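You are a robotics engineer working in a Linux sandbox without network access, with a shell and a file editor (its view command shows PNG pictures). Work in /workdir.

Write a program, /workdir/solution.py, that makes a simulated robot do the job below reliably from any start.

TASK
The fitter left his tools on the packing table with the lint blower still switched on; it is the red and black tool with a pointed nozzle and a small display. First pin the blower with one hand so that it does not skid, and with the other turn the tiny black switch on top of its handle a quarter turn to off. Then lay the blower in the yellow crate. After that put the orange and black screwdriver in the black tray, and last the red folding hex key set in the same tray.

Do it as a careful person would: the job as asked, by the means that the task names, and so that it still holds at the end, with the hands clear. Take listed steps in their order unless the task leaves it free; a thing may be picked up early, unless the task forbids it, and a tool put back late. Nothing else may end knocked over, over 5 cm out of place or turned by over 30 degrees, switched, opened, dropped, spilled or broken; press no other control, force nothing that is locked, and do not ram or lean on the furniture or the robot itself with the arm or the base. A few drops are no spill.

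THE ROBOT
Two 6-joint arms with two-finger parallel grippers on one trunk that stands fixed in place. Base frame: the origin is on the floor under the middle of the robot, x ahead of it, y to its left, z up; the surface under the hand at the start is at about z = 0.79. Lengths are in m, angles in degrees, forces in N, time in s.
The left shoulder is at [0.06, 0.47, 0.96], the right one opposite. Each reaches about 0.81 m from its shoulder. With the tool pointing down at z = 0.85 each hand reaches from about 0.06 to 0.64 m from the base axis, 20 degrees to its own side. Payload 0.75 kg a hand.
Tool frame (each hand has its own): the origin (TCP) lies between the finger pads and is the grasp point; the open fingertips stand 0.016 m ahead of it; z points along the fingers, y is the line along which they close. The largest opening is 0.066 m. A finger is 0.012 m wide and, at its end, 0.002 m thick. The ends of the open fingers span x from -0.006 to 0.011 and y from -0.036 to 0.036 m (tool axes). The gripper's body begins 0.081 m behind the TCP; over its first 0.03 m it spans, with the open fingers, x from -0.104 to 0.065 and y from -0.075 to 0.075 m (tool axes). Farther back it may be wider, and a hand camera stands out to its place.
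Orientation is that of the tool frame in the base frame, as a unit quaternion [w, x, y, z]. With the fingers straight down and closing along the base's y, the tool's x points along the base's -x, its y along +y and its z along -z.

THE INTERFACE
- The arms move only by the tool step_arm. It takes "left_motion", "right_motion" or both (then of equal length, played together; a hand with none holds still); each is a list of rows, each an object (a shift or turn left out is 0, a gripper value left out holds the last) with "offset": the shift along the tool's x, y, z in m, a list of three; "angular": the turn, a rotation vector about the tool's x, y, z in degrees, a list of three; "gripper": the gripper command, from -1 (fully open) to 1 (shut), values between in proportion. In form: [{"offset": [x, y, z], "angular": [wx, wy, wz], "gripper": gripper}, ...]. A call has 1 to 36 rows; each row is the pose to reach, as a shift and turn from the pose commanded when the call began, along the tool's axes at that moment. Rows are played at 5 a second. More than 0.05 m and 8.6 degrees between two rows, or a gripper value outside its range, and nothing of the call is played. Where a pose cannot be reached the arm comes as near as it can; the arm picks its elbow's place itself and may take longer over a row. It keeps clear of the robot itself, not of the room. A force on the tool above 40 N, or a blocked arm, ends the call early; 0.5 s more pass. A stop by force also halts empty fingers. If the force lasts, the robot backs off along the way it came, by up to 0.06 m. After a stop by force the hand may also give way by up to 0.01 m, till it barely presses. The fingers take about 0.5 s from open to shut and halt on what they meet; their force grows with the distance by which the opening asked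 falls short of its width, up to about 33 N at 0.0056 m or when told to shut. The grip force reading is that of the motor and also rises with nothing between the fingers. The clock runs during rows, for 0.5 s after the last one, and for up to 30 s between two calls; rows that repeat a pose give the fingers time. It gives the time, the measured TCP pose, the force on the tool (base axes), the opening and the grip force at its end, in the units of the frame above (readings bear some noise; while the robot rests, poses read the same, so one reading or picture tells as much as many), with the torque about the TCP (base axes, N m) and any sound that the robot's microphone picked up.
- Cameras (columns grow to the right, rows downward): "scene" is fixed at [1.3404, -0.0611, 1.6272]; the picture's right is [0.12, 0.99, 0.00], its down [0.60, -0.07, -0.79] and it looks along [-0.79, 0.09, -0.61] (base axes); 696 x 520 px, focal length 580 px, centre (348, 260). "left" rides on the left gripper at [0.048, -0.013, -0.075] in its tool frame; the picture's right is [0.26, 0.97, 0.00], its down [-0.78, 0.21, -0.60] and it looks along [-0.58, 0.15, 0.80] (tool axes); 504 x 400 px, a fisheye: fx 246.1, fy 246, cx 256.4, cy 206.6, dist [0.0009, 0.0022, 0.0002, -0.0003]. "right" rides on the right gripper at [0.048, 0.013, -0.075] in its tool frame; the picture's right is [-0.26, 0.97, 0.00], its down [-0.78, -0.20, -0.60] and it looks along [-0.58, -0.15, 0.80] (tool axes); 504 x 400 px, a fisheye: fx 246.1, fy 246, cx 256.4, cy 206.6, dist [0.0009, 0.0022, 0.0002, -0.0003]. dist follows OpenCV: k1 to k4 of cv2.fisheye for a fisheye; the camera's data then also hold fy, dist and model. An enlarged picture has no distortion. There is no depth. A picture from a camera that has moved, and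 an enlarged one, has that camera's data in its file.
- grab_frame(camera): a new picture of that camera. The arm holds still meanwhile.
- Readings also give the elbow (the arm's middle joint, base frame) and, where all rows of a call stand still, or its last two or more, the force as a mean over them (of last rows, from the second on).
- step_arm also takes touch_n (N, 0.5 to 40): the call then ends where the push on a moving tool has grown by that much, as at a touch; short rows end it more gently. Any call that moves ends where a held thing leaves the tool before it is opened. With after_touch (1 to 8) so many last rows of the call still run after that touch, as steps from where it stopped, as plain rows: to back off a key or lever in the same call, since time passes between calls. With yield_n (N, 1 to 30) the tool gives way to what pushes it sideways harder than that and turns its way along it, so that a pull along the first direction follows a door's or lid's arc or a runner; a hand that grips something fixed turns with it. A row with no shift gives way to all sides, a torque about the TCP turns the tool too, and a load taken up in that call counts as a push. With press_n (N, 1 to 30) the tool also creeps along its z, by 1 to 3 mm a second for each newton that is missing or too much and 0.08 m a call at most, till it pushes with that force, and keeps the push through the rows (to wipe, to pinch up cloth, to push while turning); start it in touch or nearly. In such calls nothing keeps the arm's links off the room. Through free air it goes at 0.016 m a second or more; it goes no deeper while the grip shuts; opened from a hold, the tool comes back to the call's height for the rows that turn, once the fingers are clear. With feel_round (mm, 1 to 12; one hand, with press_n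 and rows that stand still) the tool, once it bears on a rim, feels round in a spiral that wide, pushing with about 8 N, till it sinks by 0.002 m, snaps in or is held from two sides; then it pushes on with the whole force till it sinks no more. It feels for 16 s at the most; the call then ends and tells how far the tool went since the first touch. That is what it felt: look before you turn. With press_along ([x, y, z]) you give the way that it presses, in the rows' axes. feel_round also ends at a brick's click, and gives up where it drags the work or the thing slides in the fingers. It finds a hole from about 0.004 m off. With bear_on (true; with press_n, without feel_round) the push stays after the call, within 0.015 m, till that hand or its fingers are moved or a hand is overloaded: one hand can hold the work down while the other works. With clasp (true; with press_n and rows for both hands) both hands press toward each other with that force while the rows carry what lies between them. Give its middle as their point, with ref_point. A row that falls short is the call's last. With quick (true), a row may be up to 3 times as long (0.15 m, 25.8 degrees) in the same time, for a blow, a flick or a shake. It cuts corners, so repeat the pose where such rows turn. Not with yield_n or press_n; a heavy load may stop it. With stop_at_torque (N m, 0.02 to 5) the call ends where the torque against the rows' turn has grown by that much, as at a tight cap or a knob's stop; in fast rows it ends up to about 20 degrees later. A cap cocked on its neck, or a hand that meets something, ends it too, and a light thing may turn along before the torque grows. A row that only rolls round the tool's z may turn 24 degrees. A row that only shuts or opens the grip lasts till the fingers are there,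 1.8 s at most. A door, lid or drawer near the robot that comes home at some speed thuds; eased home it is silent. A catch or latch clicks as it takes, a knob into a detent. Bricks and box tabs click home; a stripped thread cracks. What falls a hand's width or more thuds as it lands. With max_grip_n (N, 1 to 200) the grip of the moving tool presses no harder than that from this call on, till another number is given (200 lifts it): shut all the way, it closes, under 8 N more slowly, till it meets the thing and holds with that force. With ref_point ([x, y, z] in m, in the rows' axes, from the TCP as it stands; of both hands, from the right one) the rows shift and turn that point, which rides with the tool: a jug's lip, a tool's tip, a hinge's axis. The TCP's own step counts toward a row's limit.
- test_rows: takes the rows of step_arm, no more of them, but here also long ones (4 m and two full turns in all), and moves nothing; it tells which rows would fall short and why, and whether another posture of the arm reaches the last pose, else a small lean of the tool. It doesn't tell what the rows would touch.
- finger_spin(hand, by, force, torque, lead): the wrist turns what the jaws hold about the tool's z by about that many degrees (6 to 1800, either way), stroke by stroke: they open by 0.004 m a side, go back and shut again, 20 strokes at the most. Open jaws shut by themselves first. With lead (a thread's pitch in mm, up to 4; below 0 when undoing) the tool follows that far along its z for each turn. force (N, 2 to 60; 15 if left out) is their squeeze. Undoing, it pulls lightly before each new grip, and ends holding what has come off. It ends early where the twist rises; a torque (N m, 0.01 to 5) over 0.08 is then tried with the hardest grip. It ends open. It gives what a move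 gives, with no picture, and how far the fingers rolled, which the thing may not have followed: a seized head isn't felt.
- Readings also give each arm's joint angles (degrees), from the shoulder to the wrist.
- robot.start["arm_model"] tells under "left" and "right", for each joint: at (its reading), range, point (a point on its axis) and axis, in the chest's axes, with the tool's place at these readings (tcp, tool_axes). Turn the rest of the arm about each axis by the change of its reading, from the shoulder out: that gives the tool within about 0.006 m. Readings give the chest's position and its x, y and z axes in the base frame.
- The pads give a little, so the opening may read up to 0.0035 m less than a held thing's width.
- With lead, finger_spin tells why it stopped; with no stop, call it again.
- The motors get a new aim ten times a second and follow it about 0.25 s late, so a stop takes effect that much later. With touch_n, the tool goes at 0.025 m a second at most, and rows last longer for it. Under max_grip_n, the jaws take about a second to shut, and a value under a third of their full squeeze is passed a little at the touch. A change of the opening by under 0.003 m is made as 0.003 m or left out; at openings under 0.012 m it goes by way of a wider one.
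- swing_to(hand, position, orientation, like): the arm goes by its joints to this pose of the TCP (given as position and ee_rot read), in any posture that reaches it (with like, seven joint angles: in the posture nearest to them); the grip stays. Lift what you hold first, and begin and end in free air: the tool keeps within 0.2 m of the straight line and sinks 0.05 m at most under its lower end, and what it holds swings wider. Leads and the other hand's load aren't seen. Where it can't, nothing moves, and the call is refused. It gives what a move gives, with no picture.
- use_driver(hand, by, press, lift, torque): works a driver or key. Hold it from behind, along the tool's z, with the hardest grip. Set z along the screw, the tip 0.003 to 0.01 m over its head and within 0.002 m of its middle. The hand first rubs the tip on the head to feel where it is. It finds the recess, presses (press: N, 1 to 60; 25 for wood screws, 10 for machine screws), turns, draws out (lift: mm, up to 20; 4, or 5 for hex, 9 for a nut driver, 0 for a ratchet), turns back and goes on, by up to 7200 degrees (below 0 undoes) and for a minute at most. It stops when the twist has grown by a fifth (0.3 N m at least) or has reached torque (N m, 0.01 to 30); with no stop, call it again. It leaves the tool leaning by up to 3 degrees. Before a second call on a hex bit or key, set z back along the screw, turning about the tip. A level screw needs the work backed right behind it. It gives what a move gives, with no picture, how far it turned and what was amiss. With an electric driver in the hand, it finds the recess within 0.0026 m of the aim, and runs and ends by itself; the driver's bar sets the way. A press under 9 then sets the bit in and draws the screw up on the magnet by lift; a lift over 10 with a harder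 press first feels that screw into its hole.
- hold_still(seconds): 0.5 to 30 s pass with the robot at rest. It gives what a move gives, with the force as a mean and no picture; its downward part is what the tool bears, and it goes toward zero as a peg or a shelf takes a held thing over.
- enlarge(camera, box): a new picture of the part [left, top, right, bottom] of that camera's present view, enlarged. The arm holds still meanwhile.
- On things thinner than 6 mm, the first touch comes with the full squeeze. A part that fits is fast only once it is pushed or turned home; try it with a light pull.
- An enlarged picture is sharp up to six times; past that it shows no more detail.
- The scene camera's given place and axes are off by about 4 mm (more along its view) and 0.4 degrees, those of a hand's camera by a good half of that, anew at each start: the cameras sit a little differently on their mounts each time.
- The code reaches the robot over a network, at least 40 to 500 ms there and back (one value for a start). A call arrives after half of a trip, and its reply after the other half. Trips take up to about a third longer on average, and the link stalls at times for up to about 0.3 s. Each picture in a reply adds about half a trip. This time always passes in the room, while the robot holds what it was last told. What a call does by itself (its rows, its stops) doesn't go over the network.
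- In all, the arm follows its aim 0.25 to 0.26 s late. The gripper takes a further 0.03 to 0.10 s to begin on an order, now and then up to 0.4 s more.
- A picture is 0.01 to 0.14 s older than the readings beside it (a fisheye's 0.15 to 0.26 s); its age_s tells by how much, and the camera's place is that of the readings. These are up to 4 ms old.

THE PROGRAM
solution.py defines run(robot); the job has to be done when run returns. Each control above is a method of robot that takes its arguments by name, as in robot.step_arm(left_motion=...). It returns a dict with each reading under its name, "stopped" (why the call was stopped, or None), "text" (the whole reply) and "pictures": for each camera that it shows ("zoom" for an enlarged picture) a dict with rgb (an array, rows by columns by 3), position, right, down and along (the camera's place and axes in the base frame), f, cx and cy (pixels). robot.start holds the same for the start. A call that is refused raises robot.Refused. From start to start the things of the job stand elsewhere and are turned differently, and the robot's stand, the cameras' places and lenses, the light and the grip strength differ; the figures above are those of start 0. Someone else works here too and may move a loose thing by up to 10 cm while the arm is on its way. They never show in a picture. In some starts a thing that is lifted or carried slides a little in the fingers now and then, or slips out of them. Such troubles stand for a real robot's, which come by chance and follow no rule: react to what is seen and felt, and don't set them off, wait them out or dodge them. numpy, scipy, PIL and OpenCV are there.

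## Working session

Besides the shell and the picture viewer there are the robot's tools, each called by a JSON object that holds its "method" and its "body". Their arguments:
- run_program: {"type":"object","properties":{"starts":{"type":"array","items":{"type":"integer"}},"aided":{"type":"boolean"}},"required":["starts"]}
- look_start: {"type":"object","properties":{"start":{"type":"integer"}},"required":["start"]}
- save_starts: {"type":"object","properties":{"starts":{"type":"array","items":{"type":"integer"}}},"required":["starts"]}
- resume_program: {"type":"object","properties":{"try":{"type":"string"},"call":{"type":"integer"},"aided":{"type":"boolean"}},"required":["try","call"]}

Start 0 reads:
clock: 0.0
left_position: [0.3188, 0.1546, 1.0657]
left_ee_rot: [-0.004, -0.001, 1.0, 0.005]
left_force: [-0.5, -0.5, -0.4]
left_wrist_torque: [0.0, -0.04, 0.02]
left_width: 0.0659
left_finger_force: 0.0
left_joint angles: [50.6, 10.2, 0.0, 75.8, 0.1, 94.8, 50.6]
left_elbow: [0.131, 0.3838, 1.2451]
right_position: [0.2675, -0.1127, 1.0986]
right_ee_rot: [-0.003, 0.0, 1.0, -0.005]
right_force: [-0.3, 0.9, -0.3]
right_wrist_torque: [0.0, 0.02, 0.02]
right_width: 0.0659
right_finger_force: 0.1
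right_joint angles: [59.9, 12.2, 0.0, 66.8, 0.0, 101.8, 59.8]
right_elbow: [0.1212, -0.3649, 1.2408]
chest position: [0.0, -0.0, 0.9601]
chest axes: [[1.0, 0.0, 0.0], [0.0, 1.0, 0.0], [0.0, 0.0, 1.0]]
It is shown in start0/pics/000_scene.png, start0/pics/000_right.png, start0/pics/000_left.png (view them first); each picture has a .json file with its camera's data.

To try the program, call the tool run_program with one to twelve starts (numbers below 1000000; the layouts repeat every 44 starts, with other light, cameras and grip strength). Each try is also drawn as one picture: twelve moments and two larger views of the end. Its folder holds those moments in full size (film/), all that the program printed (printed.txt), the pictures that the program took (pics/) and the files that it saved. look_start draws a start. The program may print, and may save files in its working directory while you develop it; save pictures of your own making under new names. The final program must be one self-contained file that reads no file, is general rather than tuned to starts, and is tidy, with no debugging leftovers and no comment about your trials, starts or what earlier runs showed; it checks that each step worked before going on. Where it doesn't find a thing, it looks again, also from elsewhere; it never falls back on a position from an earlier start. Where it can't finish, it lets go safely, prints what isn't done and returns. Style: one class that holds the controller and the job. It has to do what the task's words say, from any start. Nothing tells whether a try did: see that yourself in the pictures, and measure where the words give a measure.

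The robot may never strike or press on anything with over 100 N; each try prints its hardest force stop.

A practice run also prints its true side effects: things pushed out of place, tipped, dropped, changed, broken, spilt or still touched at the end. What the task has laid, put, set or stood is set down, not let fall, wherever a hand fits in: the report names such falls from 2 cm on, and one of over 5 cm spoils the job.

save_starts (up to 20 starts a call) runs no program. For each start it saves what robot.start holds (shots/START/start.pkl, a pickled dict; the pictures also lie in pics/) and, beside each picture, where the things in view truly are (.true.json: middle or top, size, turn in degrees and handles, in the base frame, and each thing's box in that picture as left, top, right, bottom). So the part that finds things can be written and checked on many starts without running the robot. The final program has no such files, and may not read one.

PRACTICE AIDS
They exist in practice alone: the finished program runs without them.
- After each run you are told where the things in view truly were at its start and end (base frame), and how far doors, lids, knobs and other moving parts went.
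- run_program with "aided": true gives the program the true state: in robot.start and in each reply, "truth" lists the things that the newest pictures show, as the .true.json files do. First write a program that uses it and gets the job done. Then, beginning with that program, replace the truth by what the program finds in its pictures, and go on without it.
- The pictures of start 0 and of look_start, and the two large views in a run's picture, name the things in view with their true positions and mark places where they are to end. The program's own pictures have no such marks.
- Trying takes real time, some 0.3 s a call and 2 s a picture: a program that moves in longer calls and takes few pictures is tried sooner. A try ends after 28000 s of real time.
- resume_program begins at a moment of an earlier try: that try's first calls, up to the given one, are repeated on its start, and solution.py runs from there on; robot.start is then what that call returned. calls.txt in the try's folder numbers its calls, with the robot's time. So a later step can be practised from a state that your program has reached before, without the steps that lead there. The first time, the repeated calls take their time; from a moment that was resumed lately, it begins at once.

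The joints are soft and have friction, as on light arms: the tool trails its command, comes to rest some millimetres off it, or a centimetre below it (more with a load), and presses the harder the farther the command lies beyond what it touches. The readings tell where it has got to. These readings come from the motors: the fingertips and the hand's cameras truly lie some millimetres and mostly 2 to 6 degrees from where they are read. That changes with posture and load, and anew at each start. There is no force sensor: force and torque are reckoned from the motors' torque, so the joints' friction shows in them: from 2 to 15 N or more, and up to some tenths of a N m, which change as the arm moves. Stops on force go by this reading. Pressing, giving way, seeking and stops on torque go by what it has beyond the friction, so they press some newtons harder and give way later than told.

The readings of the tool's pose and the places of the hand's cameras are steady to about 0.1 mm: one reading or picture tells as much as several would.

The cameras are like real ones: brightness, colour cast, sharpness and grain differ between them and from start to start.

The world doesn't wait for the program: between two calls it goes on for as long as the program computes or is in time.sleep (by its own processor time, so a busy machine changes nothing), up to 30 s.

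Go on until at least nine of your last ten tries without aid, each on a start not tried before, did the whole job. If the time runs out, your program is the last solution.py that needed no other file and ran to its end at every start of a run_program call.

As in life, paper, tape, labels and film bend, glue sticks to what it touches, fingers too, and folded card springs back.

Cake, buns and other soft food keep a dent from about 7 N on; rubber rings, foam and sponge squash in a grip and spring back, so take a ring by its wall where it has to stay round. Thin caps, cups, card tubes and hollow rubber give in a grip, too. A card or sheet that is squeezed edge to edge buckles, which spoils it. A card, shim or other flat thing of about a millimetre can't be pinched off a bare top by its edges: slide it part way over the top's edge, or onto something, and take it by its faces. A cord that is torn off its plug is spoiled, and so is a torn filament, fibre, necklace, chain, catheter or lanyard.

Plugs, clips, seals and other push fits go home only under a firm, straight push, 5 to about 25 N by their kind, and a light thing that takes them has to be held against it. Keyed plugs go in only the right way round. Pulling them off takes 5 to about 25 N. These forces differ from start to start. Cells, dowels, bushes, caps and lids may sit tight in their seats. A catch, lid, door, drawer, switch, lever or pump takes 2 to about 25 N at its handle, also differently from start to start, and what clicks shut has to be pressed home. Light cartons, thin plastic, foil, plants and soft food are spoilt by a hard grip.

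```bash
cd /workdir; ls -laR . | head -50; cat start0/pics/*.json; nproc; free -g; python3 -c "import cv2, scipy, numpy; print(cv2.__version__, scipy.__version__, numpy.__version__)"; pip list 2>/dev/null
```

```text
.:
total 16
drwxr-xr-x  4 agent agent 4096 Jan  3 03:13 .
drwxr-xr-x 22 root  root  4096 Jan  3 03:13 ..
drwxr-xr-x  2 agent agent 4096 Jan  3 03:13 pics
drwxr-xr-x  3 agent agent 4096 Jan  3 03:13 start0

./pics:
total 8
drwxr-xr-x 2 agent agent 4096 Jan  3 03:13 .
drwxr-xr-x 4 agent agent 4096 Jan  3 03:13 ..

./start0:
total 12
drwxr-xr-x 3 agent agent 4096 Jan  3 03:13 .
drwxr-xr-x 4 agent agent 4096 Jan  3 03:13 ..
drwxr-xr-x 2 agent agent 4096 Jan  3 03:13 pics

./start0/pics:
total 1104
drwxr-xr-x 2 agent agent   4096 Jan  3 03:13 .
drwxr-xr-x 3 agent agent   4096 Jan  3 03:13 ..
-rw-r--r-- 1 agent agent    272 Jan  1  1970 000_left.json
-rw-r--r-- 1 agent agent 264490 Jan  1  1970 000_left.png
-rw-r--r-- 1 agent agent    271 Jan  1  1970 000_right.json
-rw-r--r-- 1 agent agent 285374 Jan  1  1970 000_right.png
-rw-r--r-- 1 agent agent    197 Jan  1  1970 000_scene.json
-rw-r--r-- 1 agent agent 556837 Jan  1  1970 000_scene.png
{"position": [0.2713, 0.1422, 1.1403], "right": [-0.2572, 0.9662, 0.013], "down": [0.7818, 0.2001, 0.5905], "along": [0.568, 0.1621, -0.8069], "f": 246.1, "cx": 256.4, "cy": 206.6, "fy": 246.0, "dist": [0.0009, 0.0022, 0.0002, -0.0003], "model": "fisheye", "age_s": 0.186}{"position": [0.221, -0.098, 1.1741], "right": [0.2553, 0.9667, -0.0121], "down": [0.78, -0.1986, 0.5934], "along": [0.5713, -0.161, -0.8048], "f": 246.1, "cx": 256.4, "cy": 206.6, "fy": 246.0, "dist": [0.0009, 0.0022, 0.0002, -0.0003], "model": "fisheye", "age_s": 0.22}{"position": [1.3404, -0.0611, 1.6272], "right": [0.1193, 0.9929, 0.0], "down": [0.6047, -0.0727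, -0.7932], "along": [-0.7875, 0.0946, -0.609], "f": 580.0, "cx": 348.0, "cy": 260.0, "age_s": 0.033}2
               total        used        free      shared  buff/cache   available
Mem:               3           0           3           0           0           3
Swap:              0           0           0
4.12.0 1.16.1 2.3.5
```

View /workdir/start0/pics/000_scene.png

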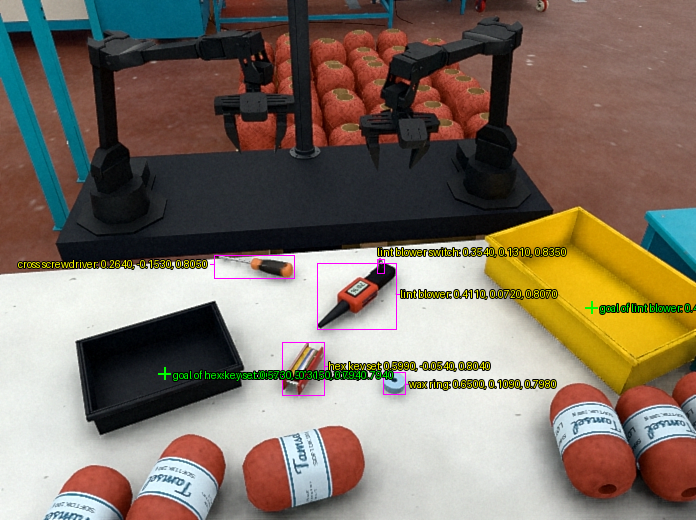

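View /workdir/start0/pics/000_right.png

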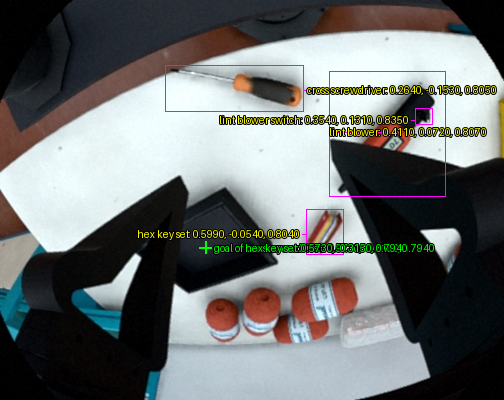

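View /workdir/start0/pics/000_left.png

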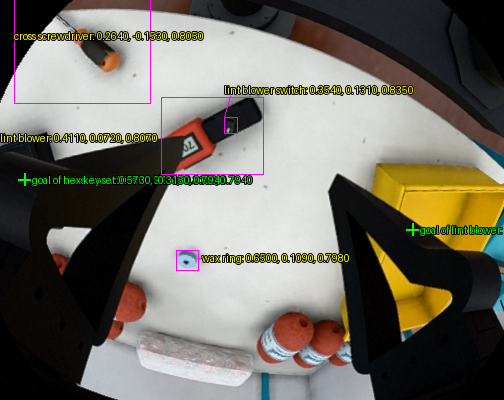

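{"method": "save_starts", "body": {"starts": [0,1,2,3,4,5,6,7,8,9,10,11,12,13,14,15,16,17,18,19]}}

```text
shots/0: start.pkl, pics/000_scene.true.json, pics/000_right.true.json, pics/000_left.true.json
shots/1: start.pkl, pics/000_scene.true.json, pics/000_right.true.json, pics/000_left.true.json
shots/2: start.pkl, pics/000_scene.true.json, pics/000_right.true.json, pics/000_left.true.json
shots/3: start.pkl, pics/000_scene.true.json, pics/000_right.true.json, pics/000_left.true.json
shots/4: start.pkl, pics/000_scene.true.json, pics/000_right.true.json, pics/000_left.true.json
shots/5: start.pkl, pics/000_scene.true.json, pics/000_right.true.json, pics/000_left.true.json
shots/6: start.pkl, pics/000_scene.true.json, pics/000_right.true.json, pics/000_left.true.json
shots/7: start.pkl, pics/000_scene.true.json, pics/000_right.true.json, pics/000_left.true.json
shots/8: start.pkl, pics/000_scene.true.json, pics/000_right.true.json, pics/000_left.true.json
shots/9: start.pkl, pics/000_scene.true.json, pics/000_right.true.json, pics/000_left.true.json
shots/10: start.pkl, pics/000_scene.true.json, pics/000_right.true.json, pics/000_left.true.json
shots/11: start.pkl, pics/000_scene.true.json, pics/000_right.true.json, pics/000_left.true.json
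shots/12: start.pkl, pics/000_scene.true.json, pics/000_right.true.json, pics/000_left.true.json
shots/13: start.pkl, pics/000_scene.true.json, pics/000_right.true.json, pics/000_left.true.json
shots/14: start.pkl, pics/000_scene.true.json, pics/000_right.true.json, pics/000_left.true.json
shots/15: start.pkl, pics/000_scene.true.json, pics/000_right.true.json, pics/000_left.true.json
shots/16: start.pkl, pics/000_scene.true.json, pics/000_right.true.json, pics/000_left.true.json
shots/17: start.pkl, pics/000_scene.true.json, pics/000_right.true.json, pics/000_left.true.json
shots/18: start.pkl, pics/000_scene.true.json, pics/000_right.true.json, pics/000_left.true.json
shots/19: start.pkl, pics/000_scene.true.json, pics/000_right.true.json, pics/000_left.true.json
```

```bash
cd /workdir; ls -R shots/0; cat shots/0/pics/000_scene.true.json; echo; python3 -c "
import pickle
d=pickle.load(open('shots/0/start.pkl','rb'))
for k,v in d.items():
    if k=='pictures':
        for c,p in v.items():
            print(c,{a:(b if a!='rgb' else b.shape) for a,b in p.items()})
    else: print(k,':',v)
"
```

```text
shots/0:
pics
start.pkl

shots/0/pics:
000_left.json
000_left.png
000_left.true.json
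000_right.json
000_right.png
000_right.true.json
000_scene.json
000_scene.png
000_scene.true.json
{"time_s": 0.0, "things": [{"name": "lint blower", "centre": [0.411, 0.072, 0.807], "size": [0.245, 0.056, 0.034], "yaw": -46.0, "tilt": 0, "foot_top_z": [0.79, 0.824], "handles": [[0.357, 0.128, 0.805]], "box": [317, 263, 396, 329]}, {"name": "lint blower switch", "centre": [0.354, 0.131, 0.835], "handles": [[0.354, 0.131, 0.84]], "moves": "turns", "axis": [0.0, 0.0, -1.0], "pivot": [0.354, 0.131, 0.82], "now": 90.0, "shut_open": [0.0, 90.0], "box": [377, 259, 384, 273]}, {"name": "steamed yarn crate", "top": [0.491, 0.564, 0.794], "size": [0.384, 0.244], "yaw": -160.0}, {"name": "cross screwdriver", "centre": [0.264, -0.153, 0.805], "size": [0.204, 0.034, 0.031], "yaw": -117.0, "tilt": 0, "foot_top_z": [0.79, 0.821], "handles": [[0.29, -0.103, 0.805]], "box": [214, 255, 294, 278]}, {"name": "condensate tray", "top": [0.573, -0.315, 0.794], "size": [0.234, 0.164], "yaw": -72.0}, {"name": "hex key set", "centre": [0.599, -0.054, 0.804], "size": [0.105, 0.036, 0.028], "yaw": -30.0, "tilt": 0, "foot_top_z": [0.79, 0.818], "box": [282, 342, 324, 395]}, {"name": "wax ring", "centre": [0.65, 0.109, 0.798], "size": [0.039, 0.039, 0.016], "yaw": -90.0, "tilt": 0, "foot_top_z": [0.79, 0.806], "box": [383, 372, 405, 394]}]}
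stopped : None
text : clock: 0.0
left_position: [0.3188, 0.1546, 1.0657]
left_ee_rot: [-0.004, -0.001, 1.0, 0.005]
left_force: [-0.5, -0.5, -0.4]
left_wrist_torque: [0.0, -0.04, 0.02]
left_width: 0.0659
left_finger_force: 0.0
left_joint angles: [50.6, 10.2, 0.0, 75.8, 0.1, 94.8, 50.6]
left_elbow: [0.131, 0.3838, 1.2451]
right_position: [0.2675, -0.1127, 1.0986]
right_ee_rot: [-0.003, 0.0, 1.0, -0.005]
right_force: [-0.3, 0.9, -0.3]
right_wrist_torque: [0.0, 0.02, 0.02]
right_width: 0.0659
right_finger_force: 0.1
right_joint angles: [59.9, 12.2, 0.0, 66.8, 0.0, 101.8, 59.8]
right_elbow: [0.1212, -0.3649, 1.2408]
chest position: [0.0, -0.0, 0.9601]
chest axes: [[1.0, 0.0, 0.0], [0.0, 1.0, 0.0], [0.0, 0.0, 1.0]]
clock : 0.0
left_position : [0.3188, 0.1546, 1.0657]
left_ee_rot : [-0.004, -0.001, 1.0, 0.005]
left_force : [-0.5, -0.5, -0.4]
left_wrist_torque : [0.0, -0.04, 0.02]
left_width : 0.0659
left_finger_force : 0.0
left_joint angles : [50.6, 10.2, 0.0, 75.8, 0.1, 94.8, 50.6]
left_elbow : [0.131, 0.3838, 1.2451]
right_position : [0.2675, -0.1127, 1.0986]
right_ee_rot : [-0.003, 0.0, 1.0, -0.005]
right_force : [-0.3, 0.9, -0.3]
right_wrist_torque : [0.0, 0.02, 0.02]
right_width : 0.0659
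right_finger_force : 0.1
right_joint angles : [59.9, 12.2, 0.0, 66.8, 0.0, 101.8, 59.8]
right_elbow : [0.1212, -0.3649, 1.2408]
chest position : [0.0, -0.0, 0.9601]
chest axes : [[1.0, 0.0, 0.0], [0.0, 1.0, 0.0], [0.0, 0.0, 1.0]]
scene {'position': array([ 1.3404, -0.0611,  1.6272]), 'right': array([0.1193, 0.9929, 0.    ]), 'down': array([ 0.6047, -0.0727, -0.7932]), 'along': array([-0.7875,  0.0946, -0.609 ]), 'f': 580.0, 'cx': 348.0, 'cy': 260.0, 'age_s': 0.033, 'rgb': (520, 696, 3)}
right {'position': array([ 0.221 , -0.098 ,  1.1741]), 'right': array([ 0.2553,  0.9667, -0.0121]), 'down': array([ 0.78  , -0.1986,  0.5934]), 'along': array([ 0.5713, -0.161 , -0.8048]), 'f': 246.1, 'cx': 256.4, 'cy': 206.6, 'fy': 246.0, 'dist': array([ 0.0009,  0.0022,  0.0002, -0.0003]), 'model': 'fisheye', 'age_s': 0.22, 'rgb': (400, 504, 3)}
left {'position': array([0.2713, 0.1422, 1.1403]), 'right': array([-0.2572,  0.9662,  0.013 ]), 'down': array([0.7818, 0.2001, 0.5905]), 'along': array([ 0.568 ,  0.1621, -0.8069]), 'f': 246.1, 'cx': 256.4, 'cy': 206.6, 'fy': 246.0, 'dist': array([ 0.0009,  0.0022,  0.0002, -0.0003]), 'model': 'fisheye', 'age_s': 0.186, 'rgb': (400, 504, 3)}
arm_model : {'left': {'at': [50.58, 10.18, 0.0, 75.83, 0.07, 94.79, 50.6], 'range': [[-175.0, 175.0], [-104.0, 70.0], [0.0, 0.0], [2.0, 178.0], [-175.0, 175.0], [-105.0, 126.0], [-175.0, 175.0]], 'point': [[0.06, 0.47, -0.048], [0.06, 0.47, 0.0], [0.06, 0.47, 0.0], [0.1309, 0.3838, 0.2848], [0.2576, 0.2297, 0.2987], [0.3209, 0.1526, 0.3056], [0.3199, 0.1536, 0.2009]], 'axis': [[0.0, 0.0, -1.0], [0.7725, 0.635, 0.0], [0.0, 0.0, 0.0], [0.7725, 0.635, 0.0], [-0.6335, 0.7706, -0.0696], [0.7726, 0.635, -0.0012], [0.0097, -0.01, 0.9999]], 'slides': [False, False, False, False, False, False, False], 'tcp': [0.319,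 0.1546, 0.1059], 'tool_axes': [[-1.0, -0.0011, 0.0089], [-0.001, 1.0, 0.01], [-0.0089, 0.01, -0.9999]]}, 'right': {'at': [59.87, 12.17, 0.0, 66.76, -0.01, 101.8, 59.79], 'range': [[-175.0, 175.0], [-104.0, 70.0], [0.0, 0.0], [2.0, 178.0], [-175.0, 175.0], [-105.0, 126.0], [-175.0, 175.0]], 'point': [[0.06, -0.47, -0.0481], [0.06, -0.47, 0.0], [0.06, -0.47, 0.0], [0.121, -0.365, 0.2807], [0.2195, -0.1952, 0.3191], [0.2688, -0.1103, 0.3383], [0.2681, -0.1115, 0.2336]], 'axis': [[0.0, 0.0, 1.0], [-0.8649, 0.502, 0.0], [0.0, 0.0, 0.0], [-0.8649, 0.502, 0.0], [0.4927, 0.8488, 0.192], [-0.8648, 0.502, -0.0003], [-0.0062, -0.0111, -0.9999]], 'slides': [False, False, False, False, False, False, False], 'tcp': [0.2676, -0.1125, 0.1386], 'tool_axes': [[-1.0, -0.0005, 0.0054], [-0.0006, 0.9999, -0.0111], [-0.0054, -0.0111, -0.9999]]}}
```

```bash
cd /workdir; mkdir -p dev; cat > dev/montage.py <<'E'
import sys,pickle,numpy as np,cv2
def mont(ims,cols):
    h=max(i.shape[0] for i in ims); w=max(i.shape[1] for i in ims)
    rows=(len(ims)+cols-1)//cols
    M=np.zeros((rows*h,cols*w,3),np.uint8)
    for k,i in enumerate(ims):
        M[k//cols*h:k//cols*h+i.shape[0],k%cols*w:k%cols*w+i.shape[1]]=i
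    return M
if __name__=='__main__':
    ims=[]
    for s in sys.argv[2:]:
        d=pickle.load(open(f'shots/{s}/start.pkl','rb'))
        im=d['pictures']['scene']['rgb'][:,:,::-1].copy()
        cv2.putText(im,s,(5,25),0,1,(0,255,0),2)
        ims.append(im)
    cv2.imwrite(sys.argv[1],mont(ims,3))
E
python3 dev/montage.py dev/m1.png 1 2 3 4 5 6 7 8 9; python3 dev/montage.py dev/m2.png 10 11 12 13 14 15 16 17 18
```

```text
(no output)
```

View /workdir/dev/m1.png

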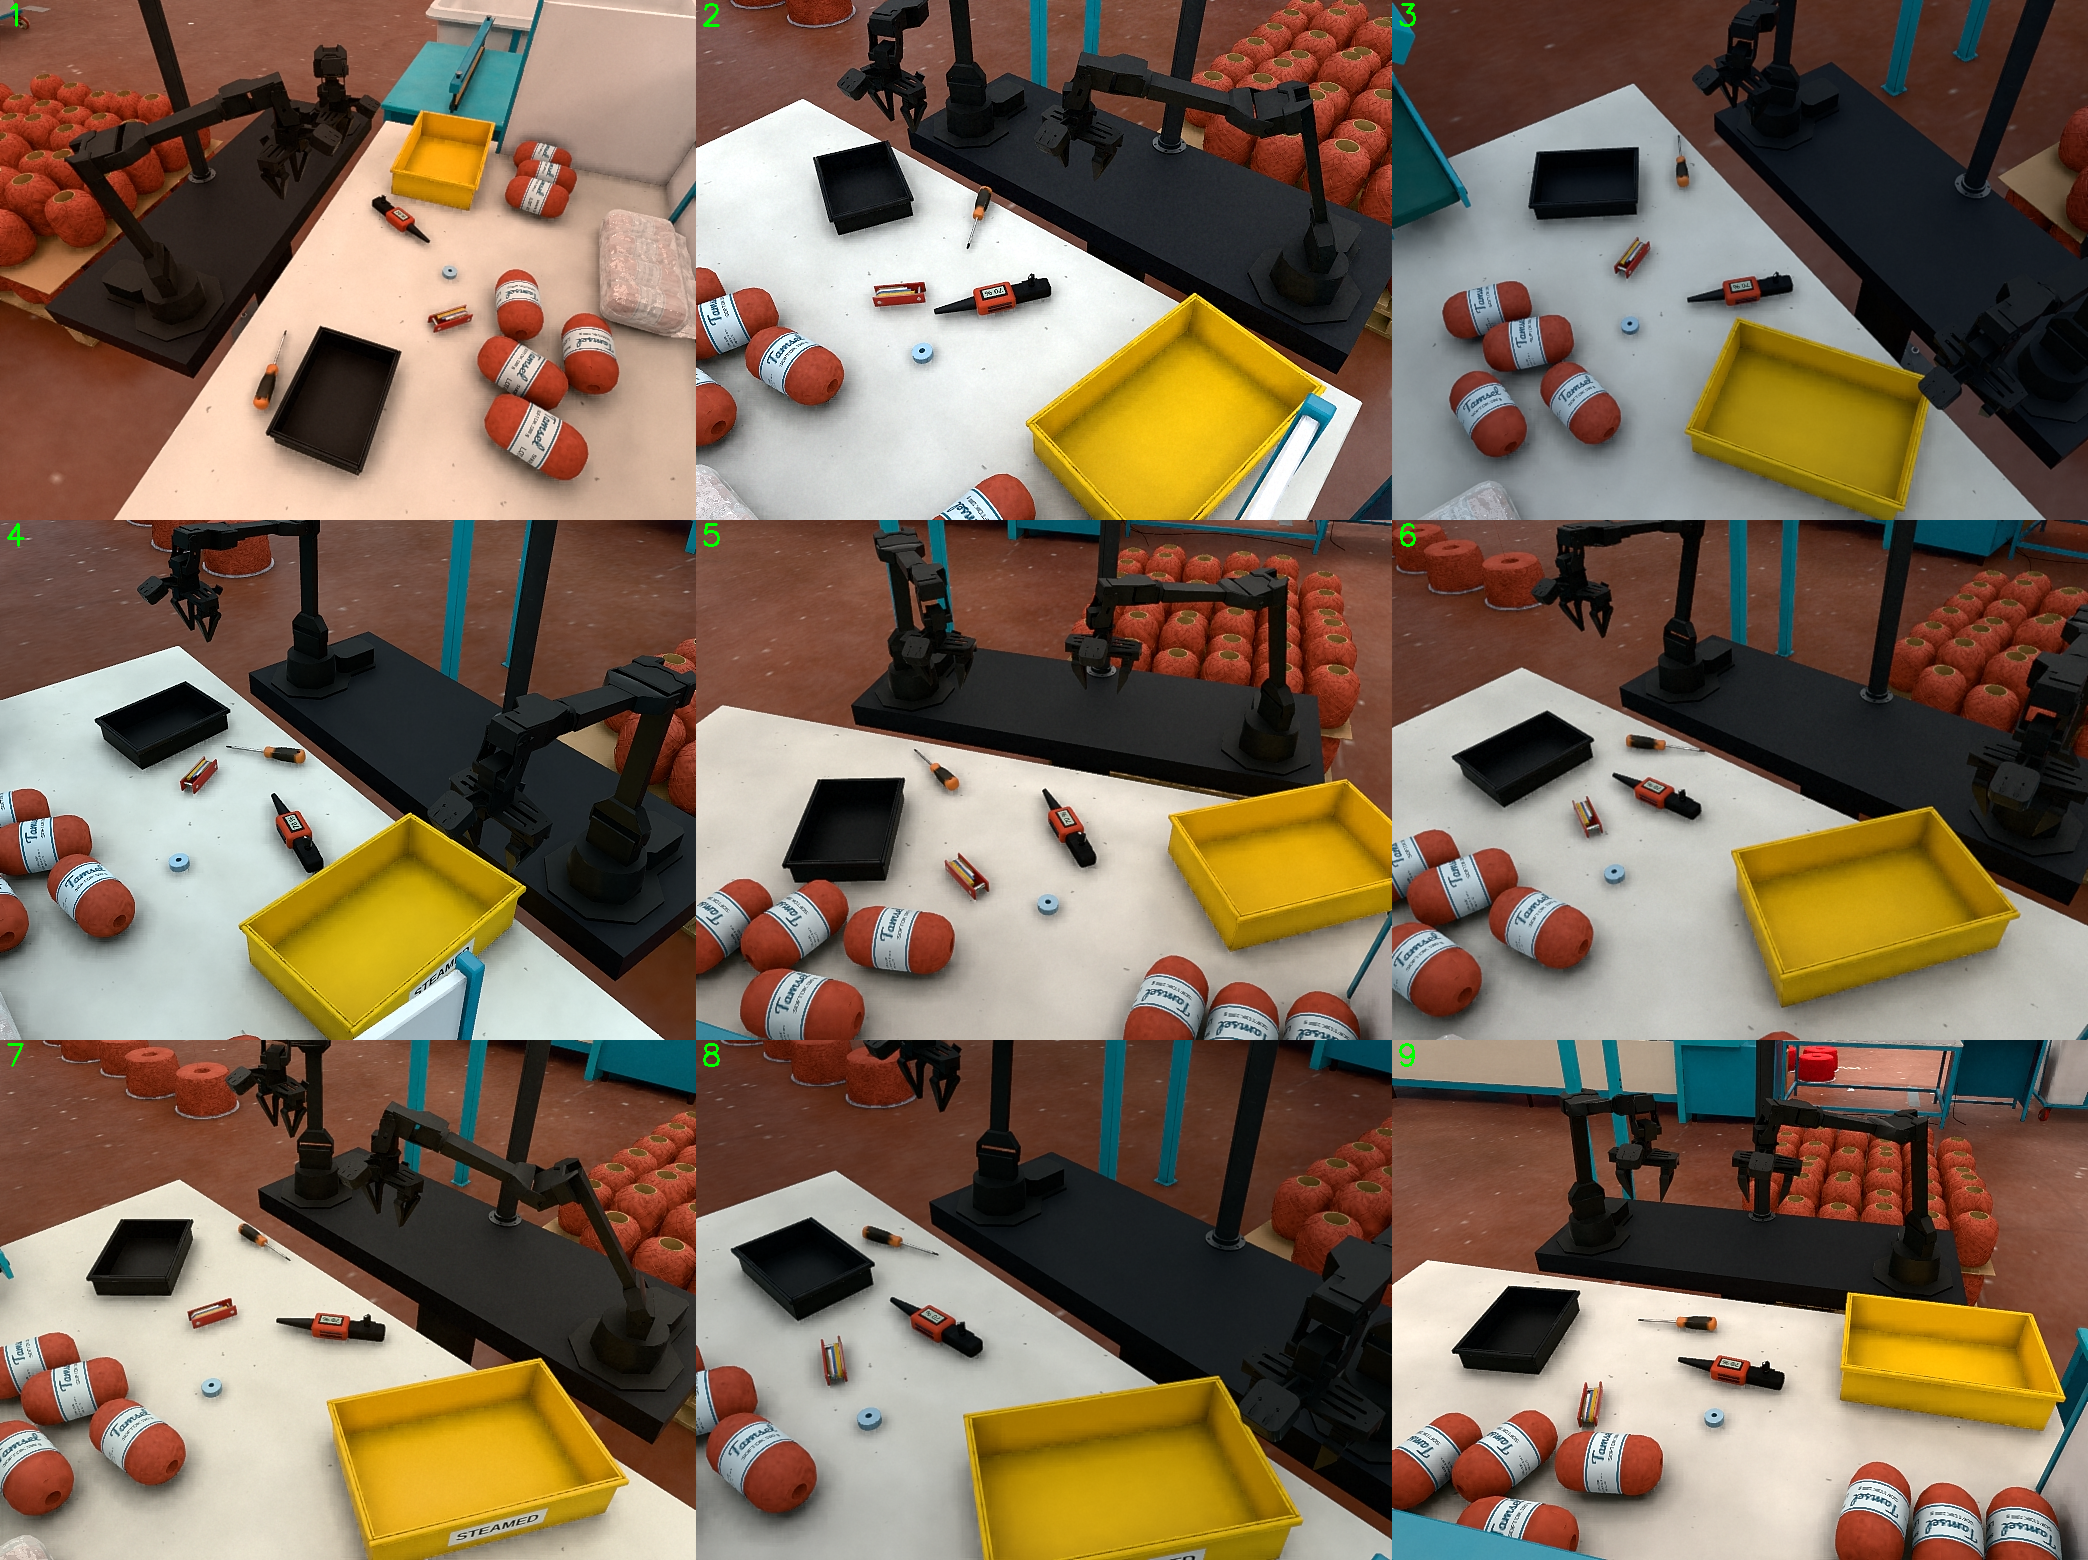

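{"method": "save_starts", "body": {"starts": [20,21,22,23,24,25,26,27,28,29,30,31,32,33,34,35,36,37,38,39]}}

```text
shots/20: start.pkl, pics/000_scene.true.json, pics/000_right.true.json, pics/000_left.true.json
shots/21: start.pkl, pics/000_scene.true.json, pics/000_right.true.json, pics/000_left.true.json
shots/22: start.pkl, pics/000_scene.true.json, pics/000_right.true.json, pics/000_left.true.json
shots/23: start.pkl, pics/000_scene.true.json, pics/000_right.true.json, pics/000_left.true.json
shots/24: start.pkl, pics/000_scene.true.json, pics/000_right.true.json, pics/000_left.true.json
shots/25: start.pkl, pics/000_scene.true.json, pics/000_right.true.json, pics/000_left.true.json
shots/26: start.pkl, pics/000_scene.true.json, pics/000_right.true.json, pics/000_left.true.json
shots/27: start.pkl, pics/000_scene.true.json, pics/000_right.true.json, pics/000_left.true.json
shots/28: start.pkl, pics/000_scene.true.json, pics/000_right.true.json, pics/000_left.true.json
shots/29: start.pkl, pics/000_scene.true.json, pics/000_right.true.json, pics/000_left.true.json
shots/30: start.pkl, pics/000_scene.true.json, pics/000_right.true.json, pics/000_left.true.json
shots/31: start.pkl, pics/000_scene.true.json, pics/000_right.true.json, pics/000_left.true.json
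shots/32: start.pkl, pics/000_scene.true.json, pics/000_right.true.json, pics/000_left.true.json
shots/33: start.pkl, pics/000_scene.true.json, pics/000_right.true.json, pics/000_left.true.json
shots/34: start.pkl, pics/000_scene.true.json, pics/000_right.true.json, pics/000_left.true.json
shots/35: start.pkl, pics/000_scene.true.json, pics/000_right.true.json, pics/000_left.true.json
shots/36: start.pkl, pics/000_scene.true.json, pics/000_right.true.json, pics/000_left.true.json
shots/37: start.pkl, pics/000_scene.true.json, pics/000_right.true.json, pics/000_left.true.json
shots/38: start.pkl, pics/000_scene.true.json, pics/000_right.true.json, pics/000_left.true.json
shots/39: start.pkl, pics/000_scene.true.json, pics/000_right.true.json, pics/000_left.true.json
```

{"method": "save_starts", "body": {"starts": [40,41,42,43,44,45,46,47,48,49,50,51,52,53,54,55,56,57,58,59]}}

```text
shots/40: start.pkl, pics/000_scene.true.json, pics/000_right.true.json, pics/000_left.true.json
shots/41: start.pkl, pics/000_scene.true.json, pics/000_right.true.json, pics/000_left.true.json
shots/42: start.pkl, pics/000_scene.true.json, pics/000_right.true.json, pics/000_left.true.json
shots/43: start.pkl, pics/000_scene.true.json, pics/000_right.true.json, pics/000_left.true.json
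shots/44: start.pkl, pics/000_scene.true.json, pics/000_right.true.json, pics/000_left.true.json
shots/45: start.pkl, pics/000_scene.true.json, pics/000_right.true.json, pics/000_left.true.json
shots/46: start.pkl, pics/000_scene.true.json, pics/000_right.true.json, pics/000_left.true.json
shots/47: start.pkl, pics/000_scene.true.json, pics/000_right.true.json, pics/000_left.true.json
shots/48: start.pkl, pics/000_scene.true.json, pics/000_right.true.json, pics/000_left.true.json
shots/49: start.pkl, pics/000_scene.true.json, pics/000_right.true.json, pics/000_left.true.json
shots/50: start.pkl, pics/000_scene.true.json, pics/000_right.true.json, pics/000_left.true.json
shots/51: start.pkl, pics/000_scene.true.json, pics/000_right.true.json, pics/000_left.true.json
shots/52: start.pkl, pics/000_scene.true.json, pics/000_right.true.json, pics/000_left.true.json
shots/53: start.pkl, pics/000_scene.true.json, pics/000_right.true.json, pics/000_left.true.json
shots/54: start.pkl, pics/000_scene.true.json, pics/000_right.true.json, pics/000_left.true.json
shots/55: start.pkl, pics/000_scene.true.json, pics/000_right.true.json, pics/000_left.true.json
shots/56: start.pkl, pics/000_scene.true.json, pics/000_right.true.json, pics/000_left.true.json
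shots/57: start.pkl, pics/000_scene.true.json, pics/000_right.true.json, pics/000_left.true.json
shots/58: start.pkl, pics/000_scene.true.json, pics/000_right.true.json, pics/000_left.true.json
shots/59: start.pkl, pics/000_scene.true.json, pics/000_right.true.json, pics/000_left.true.json
```

```bash
cd /workdir; cat > dev/tab.py <<'E'
import json,pickle,glob,numpy as np
for s in range(60):
    T={}
    for c in ['left','right','scene']:
        for t in json.load(open(f'shots/{s}/pics/000_{c}.true.json'))['things']: T[t['name']]=t
    d=pickle.load(open(f'shots/{s}/start.pkl','rb'))
    o=f'{s:2d} '
    for n in ['lint blower','lint blower switch','cross screwdriver','hex key set','wax ring','steamed yarn crate','condensate tray']:
        t=T.get(n)
        if not t: o+='   MISSING '+n; continue
        p=t.get('centre',t.get('top'))
        o+=f'|{p[0]:.2f} {p[1]:5.2f} {t.get("yaw",t.get("now")):4.0f}'
    o+=f" z{T['lint blower']['foot_top_z'][0]} cam {np.round(d['pictures']['scene']['position'],2)} f{d['pictures']['scene']['f']:.0f}"
    extra=set(T)-set(['lint blower','lint blower switch','cross screwdriver','hex key set','wax ring','steamed yarn crate','condensate tray'])
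    print(o,extra or '')
E
python3 dev/tab.py
```

```text
 0 |0.41  0.07  -46|0.35  0.13   90|0.26 -0.15 -117|0.60 -0.05  -30|0.65  0.11  -90|0.49  0.56 -160|0.57 -0.32  -72 z0.79 cam [ 1.34 -0.06  1.63] f580 
 1 |0.46  0.06  -31|0.39  0.10   90|0.34 -0.52  103|0.69 -0.24 -138   MISSING wax ring|0.52  0.40  -88|0.51 -0.54  -89 z0.79 cam [ 0.69 -0.91  1.66] f424 
 2 |0.47 -0.01  -34|0.40  0.03   90|0.30 -0.22   31|0.58 -0.18  135   MISSING wax ring|0.49  0.42  170|0.41 -0.51   63 z0.79 cam [1.02 0.58 1.72] f580 
 3 |0.45 -0.08  -23|0.37 -0.05   90|0.33 -0.53 -117|0.60 -0.31   29   MISSING wax ring|0.52  0.27  -55|0.58 -0.57  -30 z0.79 cam [1.   0.71 2.13] f714 
 4 |0.42 -0.03 -103|0.44  0.06   90|0.32 -0.30  -54|0.48 -0.31   31   MISSING wax ring|0.45  0.31 -174|0.46 -0.53 -173 z0.79 cam [1.   0.92 1.8 ] f714 
 5 |0.43  0.07 -141|0.50  0.12   90|0.32 -0.29 -126|0.63 -0.08   57   MISSING wax ring|0.43  0.53  -57|0.59 -0.36   19 z0.79 cam [1.37 0.31 1.7 ] f608 
 6 |0.43 -0.23  -86|0.42 -0.15   90|0.28 -0.34  118|0.57 -0.30   65   MISSING wax ring|0.45  0.30  -37|0.53 -0.56   -4 z0.79 cam [1.1  0.52 1.65] f576 
 7 |0.41 -0.03  -54|0.36  0.04   90|0.31 -0.40   92|0.57 -0.25  165   MISSING wax ring|0.49  0.40  151|0.58 -0.54   46 z0.79 cam [1.05 0.7  1.67] f584 
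 8 |0.43 -0.24  -82|0.42 -0.16   90|0.31 -0.54  113|0.62 -0.28 -114   MISSING wax ring|0.47  0.28  148|0.53 -0.57  -89 z0.79 cam [0.96 0.64 1.64] f666 
 9 |0.51  0.07  -94|0.52  0.15   90|0.36 -0.10  -86|0.68 -0.18 -162   MISSING wax ring|0.40  0.52  -89|0.49 -0.45 -174 z0.79 cam [1.37 0.3  1.61] f535 
10 |0.43  0.17  -27|0.35  0.21   90|0.37 -0.10   87|0.45 -0.09   63|0.65  0.11  -90|0.44  0.58  112|0.60 -0.33  -27 z0.79 cam [1.29 0.74 1.58] f521 
11 |0.51 -0.16 -116|0.54 -0.08   90|0.28 -0.52 -106|0.66 -0.23  160   MISSING wax ring|0.38  0.30   80|0.59 -0.47   69 z0.79 cam [0.52 0.62 1.87] f506 
12 |0.52 -0.14  -83|0.51 -0.06   90|0.33 -0.42   65|0.65 -0.37   11   MISSING wax ring|0.47  0.30   60|0.64 -0.60  171 z0.79 cam [1.02 0.73 1.62] f601 
13 |0.51 -0.12 -103|0.52 -0.04   90|0.37 -0.33 -173|0.58 -0.36    1   MISSING wax ring|0.45  0.28 -136|0.52 -0.59   46 z0.79 cam [1.12 0.23 1.84] f530 
14 |0.35  0.12 -117|0.39  0.19   90|0.28 -0.29 -115|0.52 -0.10  148   MISSING wax ring|0.52  0.49  -90|0.59 -0.38   65 z0.79 cam [1.3  0.27 1.73] f533 
15 |0.40 -0.14  -89|0.40 -0.06   90|0.35 -0.56   97|0.47 -0.38 -163   MISSING wax ring|0.48  0.31  -63|0.61 -0.66  104 z0.79 cam [0.95 0.75 1.64] f636 
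16 |0.36  0.05 -154|0.44  0.09   90|0.33 -0.21  -14|0.66 -0.17 -177   MISSING wax ring|0.48  0.48  172|0.54 -0.40  -95 z0.79 cam [ 1.19 -0.32  1.71] f579 
17 |0.43 -0.22  -86|0.43 -0.13   90|0.28 -0.50   93|0.57 -0.38   60   MISSING wax ring|0.44  0.22  150|0.51 -0.61   90 z0.79 cam [ 0.9  -0.97  1.54] f469 
18 |0.44  0.01  -80|0.42  0.09   90|0.30 -0.25  -76|0.45 -0.19    0   MISSING wax ring|0.60  0.37  -95|0.59 -0.50   21 z0.79 cam [1.24 0.26 1.78] f588 
19 |0.40  0.23 -163|0.48  0.25   90|0.28 -0.23  -45|0.51  0.02  157|0.65  0.11  -90|0.47  0.58  -38|0.53 -0.14    4 z0.79 cam [ 1.09 -0.4   1.56] f572 
20 |0.45 -0.10 -161|0.53 -0.08   90|0.28 -0.57   96|0.67 -0.37  -59   MISSING wax ring|0.54  0.19 -169|0.64 -0.57 -169 z0.79 cam [ 1.2  -0.01  1.86] f520 
21 |0.41  0.00 -120|0.45  0.07   90|0.32 -0.27  101|0.52 -0.19    4   MISSING wax ring|0.51  0.43  132|0.61 -0.48   12 z0.79 cam [1.32 0.51 2.15] f706 
22 |0.46 -0.07 -108|0.49  0.01   90|0.34 -0.42  -95|0.63 -0.17 -153   MISSING wax ring|0.47  0.39  -74|0.54 -0.52  -73 z0.79 cam [ 1.21 -0.21  1.84] f605 
23 |0.38 -0.01 -165|0.46  0.01   90|0.36 -0.28  151|0.67 -0.17  -40   MISSING wax ring|0.50  0.47  100|0.64 -0.46  -12 z0.79 cam [ 0.91 -0.73  2.23] f529 
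24 |0.56  0.06  -78|0.55  0.14   90|0.39 -0.16   10|0.60 -0.13  176   MISSING wax ring|0.47  0.44   15|0.47 -0.39  -80 z0.79 cam [1.11 0.21 1.84] f603 
25 |0.37  0.04 -123|0.42  0.11   90|0.31 -0.40  -75|0.63 -0.18 -163   MISSING wax ring|0.45  0.38 -180|0.54 -0.52   -4 z0.79 cam [1.29 0.28 1.56] f544 
26 |0.43  0.07  -78|0.41  0.16   90|0.30 -0.13  163|0.63 -0.07    7   MISSING wax ring|0.42  0.50  161|0.49 -0.36 -121 z0.79 cam [1.01 0.5  1.85] f628 
27 |0.38 -0.17 -155|0.45 -0.13   90|0.28 -0.37 -131|0.54 -0.27   88   MISSING wax ring|0.47  0.29  -90|0.58 -0.52  141 z0.79 cam [ 0.81 -0.76  1.81] f407 
28 |0.37  0.04 -111|0.40  0.11   90|0.27 -0.24  -81|0.57 -0.01 -173   MISSING wax ring|0.44  0.36  175|0.55 -0.35   28 z0.79 cam [ 1.05 -0.57  1.6 ] f470 
29 |0.43 -0.01 -100|0.44  0.07   90|0.31 -0.40  -98|0.58 -0.22  -92   MISSING wax ring|0.45  0.38 -170|0.51 -0.51   65 z0.79 cam [1.04 0.23 1.88] f545 
30 |0.34 -0.10 -130|0.39 -0.04   90|0.31 -0.36 -115|0.62 -0.32  -38   MISSING wax ring|0.55  0.33   78|0.62 -0.58  -15 z0.79 cam [1.17 0.62 1.6 ] f614 
31 |0.40  0.01 -108|0.42  0.09   90|0.36 -0.21   14|0.56 -0.17  179   MISSING wax ring|0.58  0.40   79|0.57 -0.50 -106 z0.79 cam [1.24 0.4  1.73] f605 
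32 |0.37  0.05 -104|0.39  0.13   90|0.36 -0.23  -77|0.69 -0.17   42   MISSING wax ring|0.53  0.44  115|0.57 -0.45  -55 z0.79 cam [1.34 0.49 1.59] f525 
33 |0.51 -0.04  -49|0.45  0.02   90|0.32 -0.23  -65|0.48 -0.24   72   MISSING wax ring|0.44  0.34  158|0.64 -0.48   -2 z0.79 cam [1.35 0.13 1.65] f589 
34 |0.41  0.05 -143|0.48  0.10   90|0.32 -0.17   71|0.55 -0.19 -160   MISSING wax ring|0.56  0.46   95|0.63 -0.46   33 z0.79 cam [0.95 0.86 1.69] f554 
35 |0.46  0.00 -105|0.48  0.08   90|0.40 -0.30   95|0.50 -0.19   41   MISSING wax ring|0.56  0.44  153|0.63 -0.42  -48 z0.79 cam [0.62 0.76 1.87] f459 
36 |0.43 -0.05  -87|0.42  0.03   90|0.36 -0.30  -91|0.57 -0.16   34   MISSING wax ring|0.47  0.43   -4|0.58 -0.45   46 z0.79 cam [1.21 0.3  1.75] f540 
37 |0.41 -0.01  -58|0.37  0.06   90|0.29 -0.43  -81|0.62 -0.21  104|0.61 -0.03  -90|0.48  0.46  109|0.58 -0.43  -27 z0.79 cam [ 1.07 -0.72  1.59] f466 
38 |0.49 -0.04  -45|0.43  0.02   90|0.37 -0.23  -26|0.67 -0.22 -151   MISSING wax ring|0.45  0.32 -150|0.65 -0.54 -174 z0.79 cam [ 1.3  -0.36  1.71] f577 
39 |0.43 -0.07 -156|0.51 -0.03   90|0.34 -0.29  146|0.67 -0.15  -44   MISSING wax ring|0.45  0.42  -51|0.63 -0.43  -80 z0.79 cam [ 1.37 -0.07  1.69] f602 
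40 |0.44 -0.16  -91|0.44 -0.08   90|0.29 -0.44   10|0.55 -0.36  -50|0.65 -0.20  -90|0.41  0.27  -42|0.54 -0.66  147 z0.79 cam [ 1.01 -0.96  1.61] f440 
41 |0.48 -0.15  -27|0.41 -0.12   90|0.35 -0.36  105|0.57 -0.35  -74   MISSING wax ring|0.43  0.30 -125|0.41 -0.65 -159 z0.79 cam [ 1.   -1.01  2.06] f578 
42 |0.44  0.15 -116|0.47  0.22   90|0.27 -0.09 -117|0.60  0.03   92   MISSING wax ring|0.49  0.54   -3|0.53 -0.22  -96 z0.79 cam [ 0.51 -0.5   1.79] f424 
43 |0.40 -0.15  -89|0.40 -0.07   90|0.31 -0.34  106|0.62 -0.29   -7   MISSING wax ring|0.47  0.40  130|0.56 -0.56 -127 z0.79 cam [1.19 0.67 1.61] f540 
44 |0.41  0.07  -46|0.35  0.13   90|0.26 -0.15 -117|0.60 -0.05  -30   MISSING wax ring|0.49  0.56 -160|0.57 -0.32  -72 z0.79 cam [1.31 0.47 1.61] f533 
45 |0.46  0.06  -31|0.39  0.10   90|0.34 -0.52  103|0.69 -0.24 -138|0.65 -0.09  -90|0.52  0.40  -88|0.51 -0.54  -89 z0.79 cam [ 0.73 -0.81  1.76] f500 
46 |0.47 -0.01  -34|0.40  0.03   90|0.30 -0.22   31|0.58 -0.18  135   MISSING wax ring|0.49  0.42  170|0.41 -0.51   63 z0.79 cam [1.39 0.06 1.56] f547 
47 |0.45 -0.08  -23|0.37 -0.05   90|0.33 -0.53 -118|0.60 -0.31   29   MISSING wax ring|0.52  0.27  -55|0.58 -0.57  -30 z0.79 cam [ 1.31 -0.54  1.61] f549 
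48 |0.42 -0.03 -103|0.44  0.06   90|0.32 -0.30  -54|0.48 -0.31   31   MISSING wax ring|0.45  0.31 -174|0.46 -0.53 -173 z0.79 cam [0.76 0.64 1.67] f614 
49 |0.43  0.07 -141|0.50  0.12   90|0.32 -0.29 -125|0.63 -0.08   57   MISSING wax ring|0.43  0.53  -57|0.59 -0.36   19 z0.79 cam [1.36 0.47 1.65] f613 
50 |0.43 -0.23  -86|0.42 -0.15   90|0.28 -0.34  118|0.57 -0.30   65   MISSING wax ring|0.45  0.30  -37|0.53 -0.56   -4 z0.79 cam [0.43 0.67 1.83] f431 
51 |0.41 -0.03  -54|0.36  0.04   90|0.31 -0.40   92|0.57 -0.25  165   MISSING wax ring|0.49  0.40  151|0.58 -0.54   46 z0.79 cam [0.83 0.87 1.64] f586 
52 |0.43 -0.24  -82|0.42 -0.16   90|0.31 -0.54  113|0.62 -0.28 -114   MISSING wax ring|0.47  0.28  148|0.53 -0.57  -89 z0.79 cam [ 1.33 -0.3   1.64] f557 
53 |0.51  0.07  -94|0.52  0.15   90|0.36 -0.10  -86|0.68 -0.18 -162   MISSING wax ring|0.40  0.52  -89|0.49 -0.45 -174 z0.79 cam [ 1.14 -0.56  1.61] f531 
54 |0.43  0.17  -27|0.35  0.21   90|0.37 -0.10   87|0.45 -0.09   63   MISSING wax ring|0.44  0.58  112|0.60 -0.33  -27 z0.79 cam [ 1.31 -0.18  1.71] f580 
55 |0.51 -0.16 -116|0.54 -0.08   90|0.28 -0.52 -106|0.66 -0.23  160   MISSING wax ring|0.38  0.30   80|0.59 -0.47   69 z0.79 cam [1.07 0.21 1.86] f578 
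56 |0.52 -0.14  -83|0.51 -0.06   90|0.33 -0.42   65|0.65 -0.37   11   MISSING wax ring|0.47  0.30   60|0.64 -0.60  171 z0.79 cam [1.19 0.41 1.77] f548 
57 |0.51 -0.12 -103|0.52 -0.04   90|0.37 -0.33 -173|0.58 -0.36    1   MISSING wax ring|0.45  0.28 -136|0.52 -0.59   46 z0.79 cam [1.09 0.28 1.84] f555 
58 |0.35  0.12 -117|0.39  0.19   90|0.28 -0.29 -115|0.52 -0.10  148|0.65  0.07  -90|0.52  0.49  -90|0.59 -0.38   65 z0.79 cam [ 0.89 -0.43  1.92] f442 
59 |0.40 -0.14  -89|0.40 -0.06   90|0.35 -0.56   97|0.47 -0.38 -163   MISSING wax ring|0.48  0.31  -63|0.61 -0.66  104 z0.79 cam [1.22 0.12 1.88] f498 
```

```bash
cd /workdir; cat > solution.py <<'E'
import numpy as np, cv2, pickle
def run(robot):
    s=robot.start
    print(s.keys())
    print([m for m in dir(robot) if not m.startswith('_')])
    print(s['truth'])
    T={t['name']:t for t in (s['truth']['things'] if isinstance(s['truth'],dict) else s['truth'])}
    cam=s['pictures']['scene']
    def proj(p):
        d=np.array(p)-cam['position']
        z=d@cam['along']
        return cam['cx']+cam['f']*(d@cam['right'])/z, cam['cy']+cam['f']*(d@cam['down'])/z
    for n,r in [('lint blower',58),('lint blower switch',25),('cross screwdriver',58),('hex key set',44),('condensate tray',100),('steamed yarn crate',140)]:
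        u,v=proj(T[n].get('centre',T[n].get('top')))
        try:
            o=robot.enlarge(camera='scene',box=[int(u-r),int(v-r*.75),int(u+r),int(v+r*.75)])
            print(n,o['text'],{k:(v if k!='rgb' else v.shape) for k,v in o['pictures']['zoom'].items()}, o.keys())
        except robot.Refused as e: print('refused',e)
    print(robot.hold_still(seconds=1)['text'])
E
```

```text
(no output)
```

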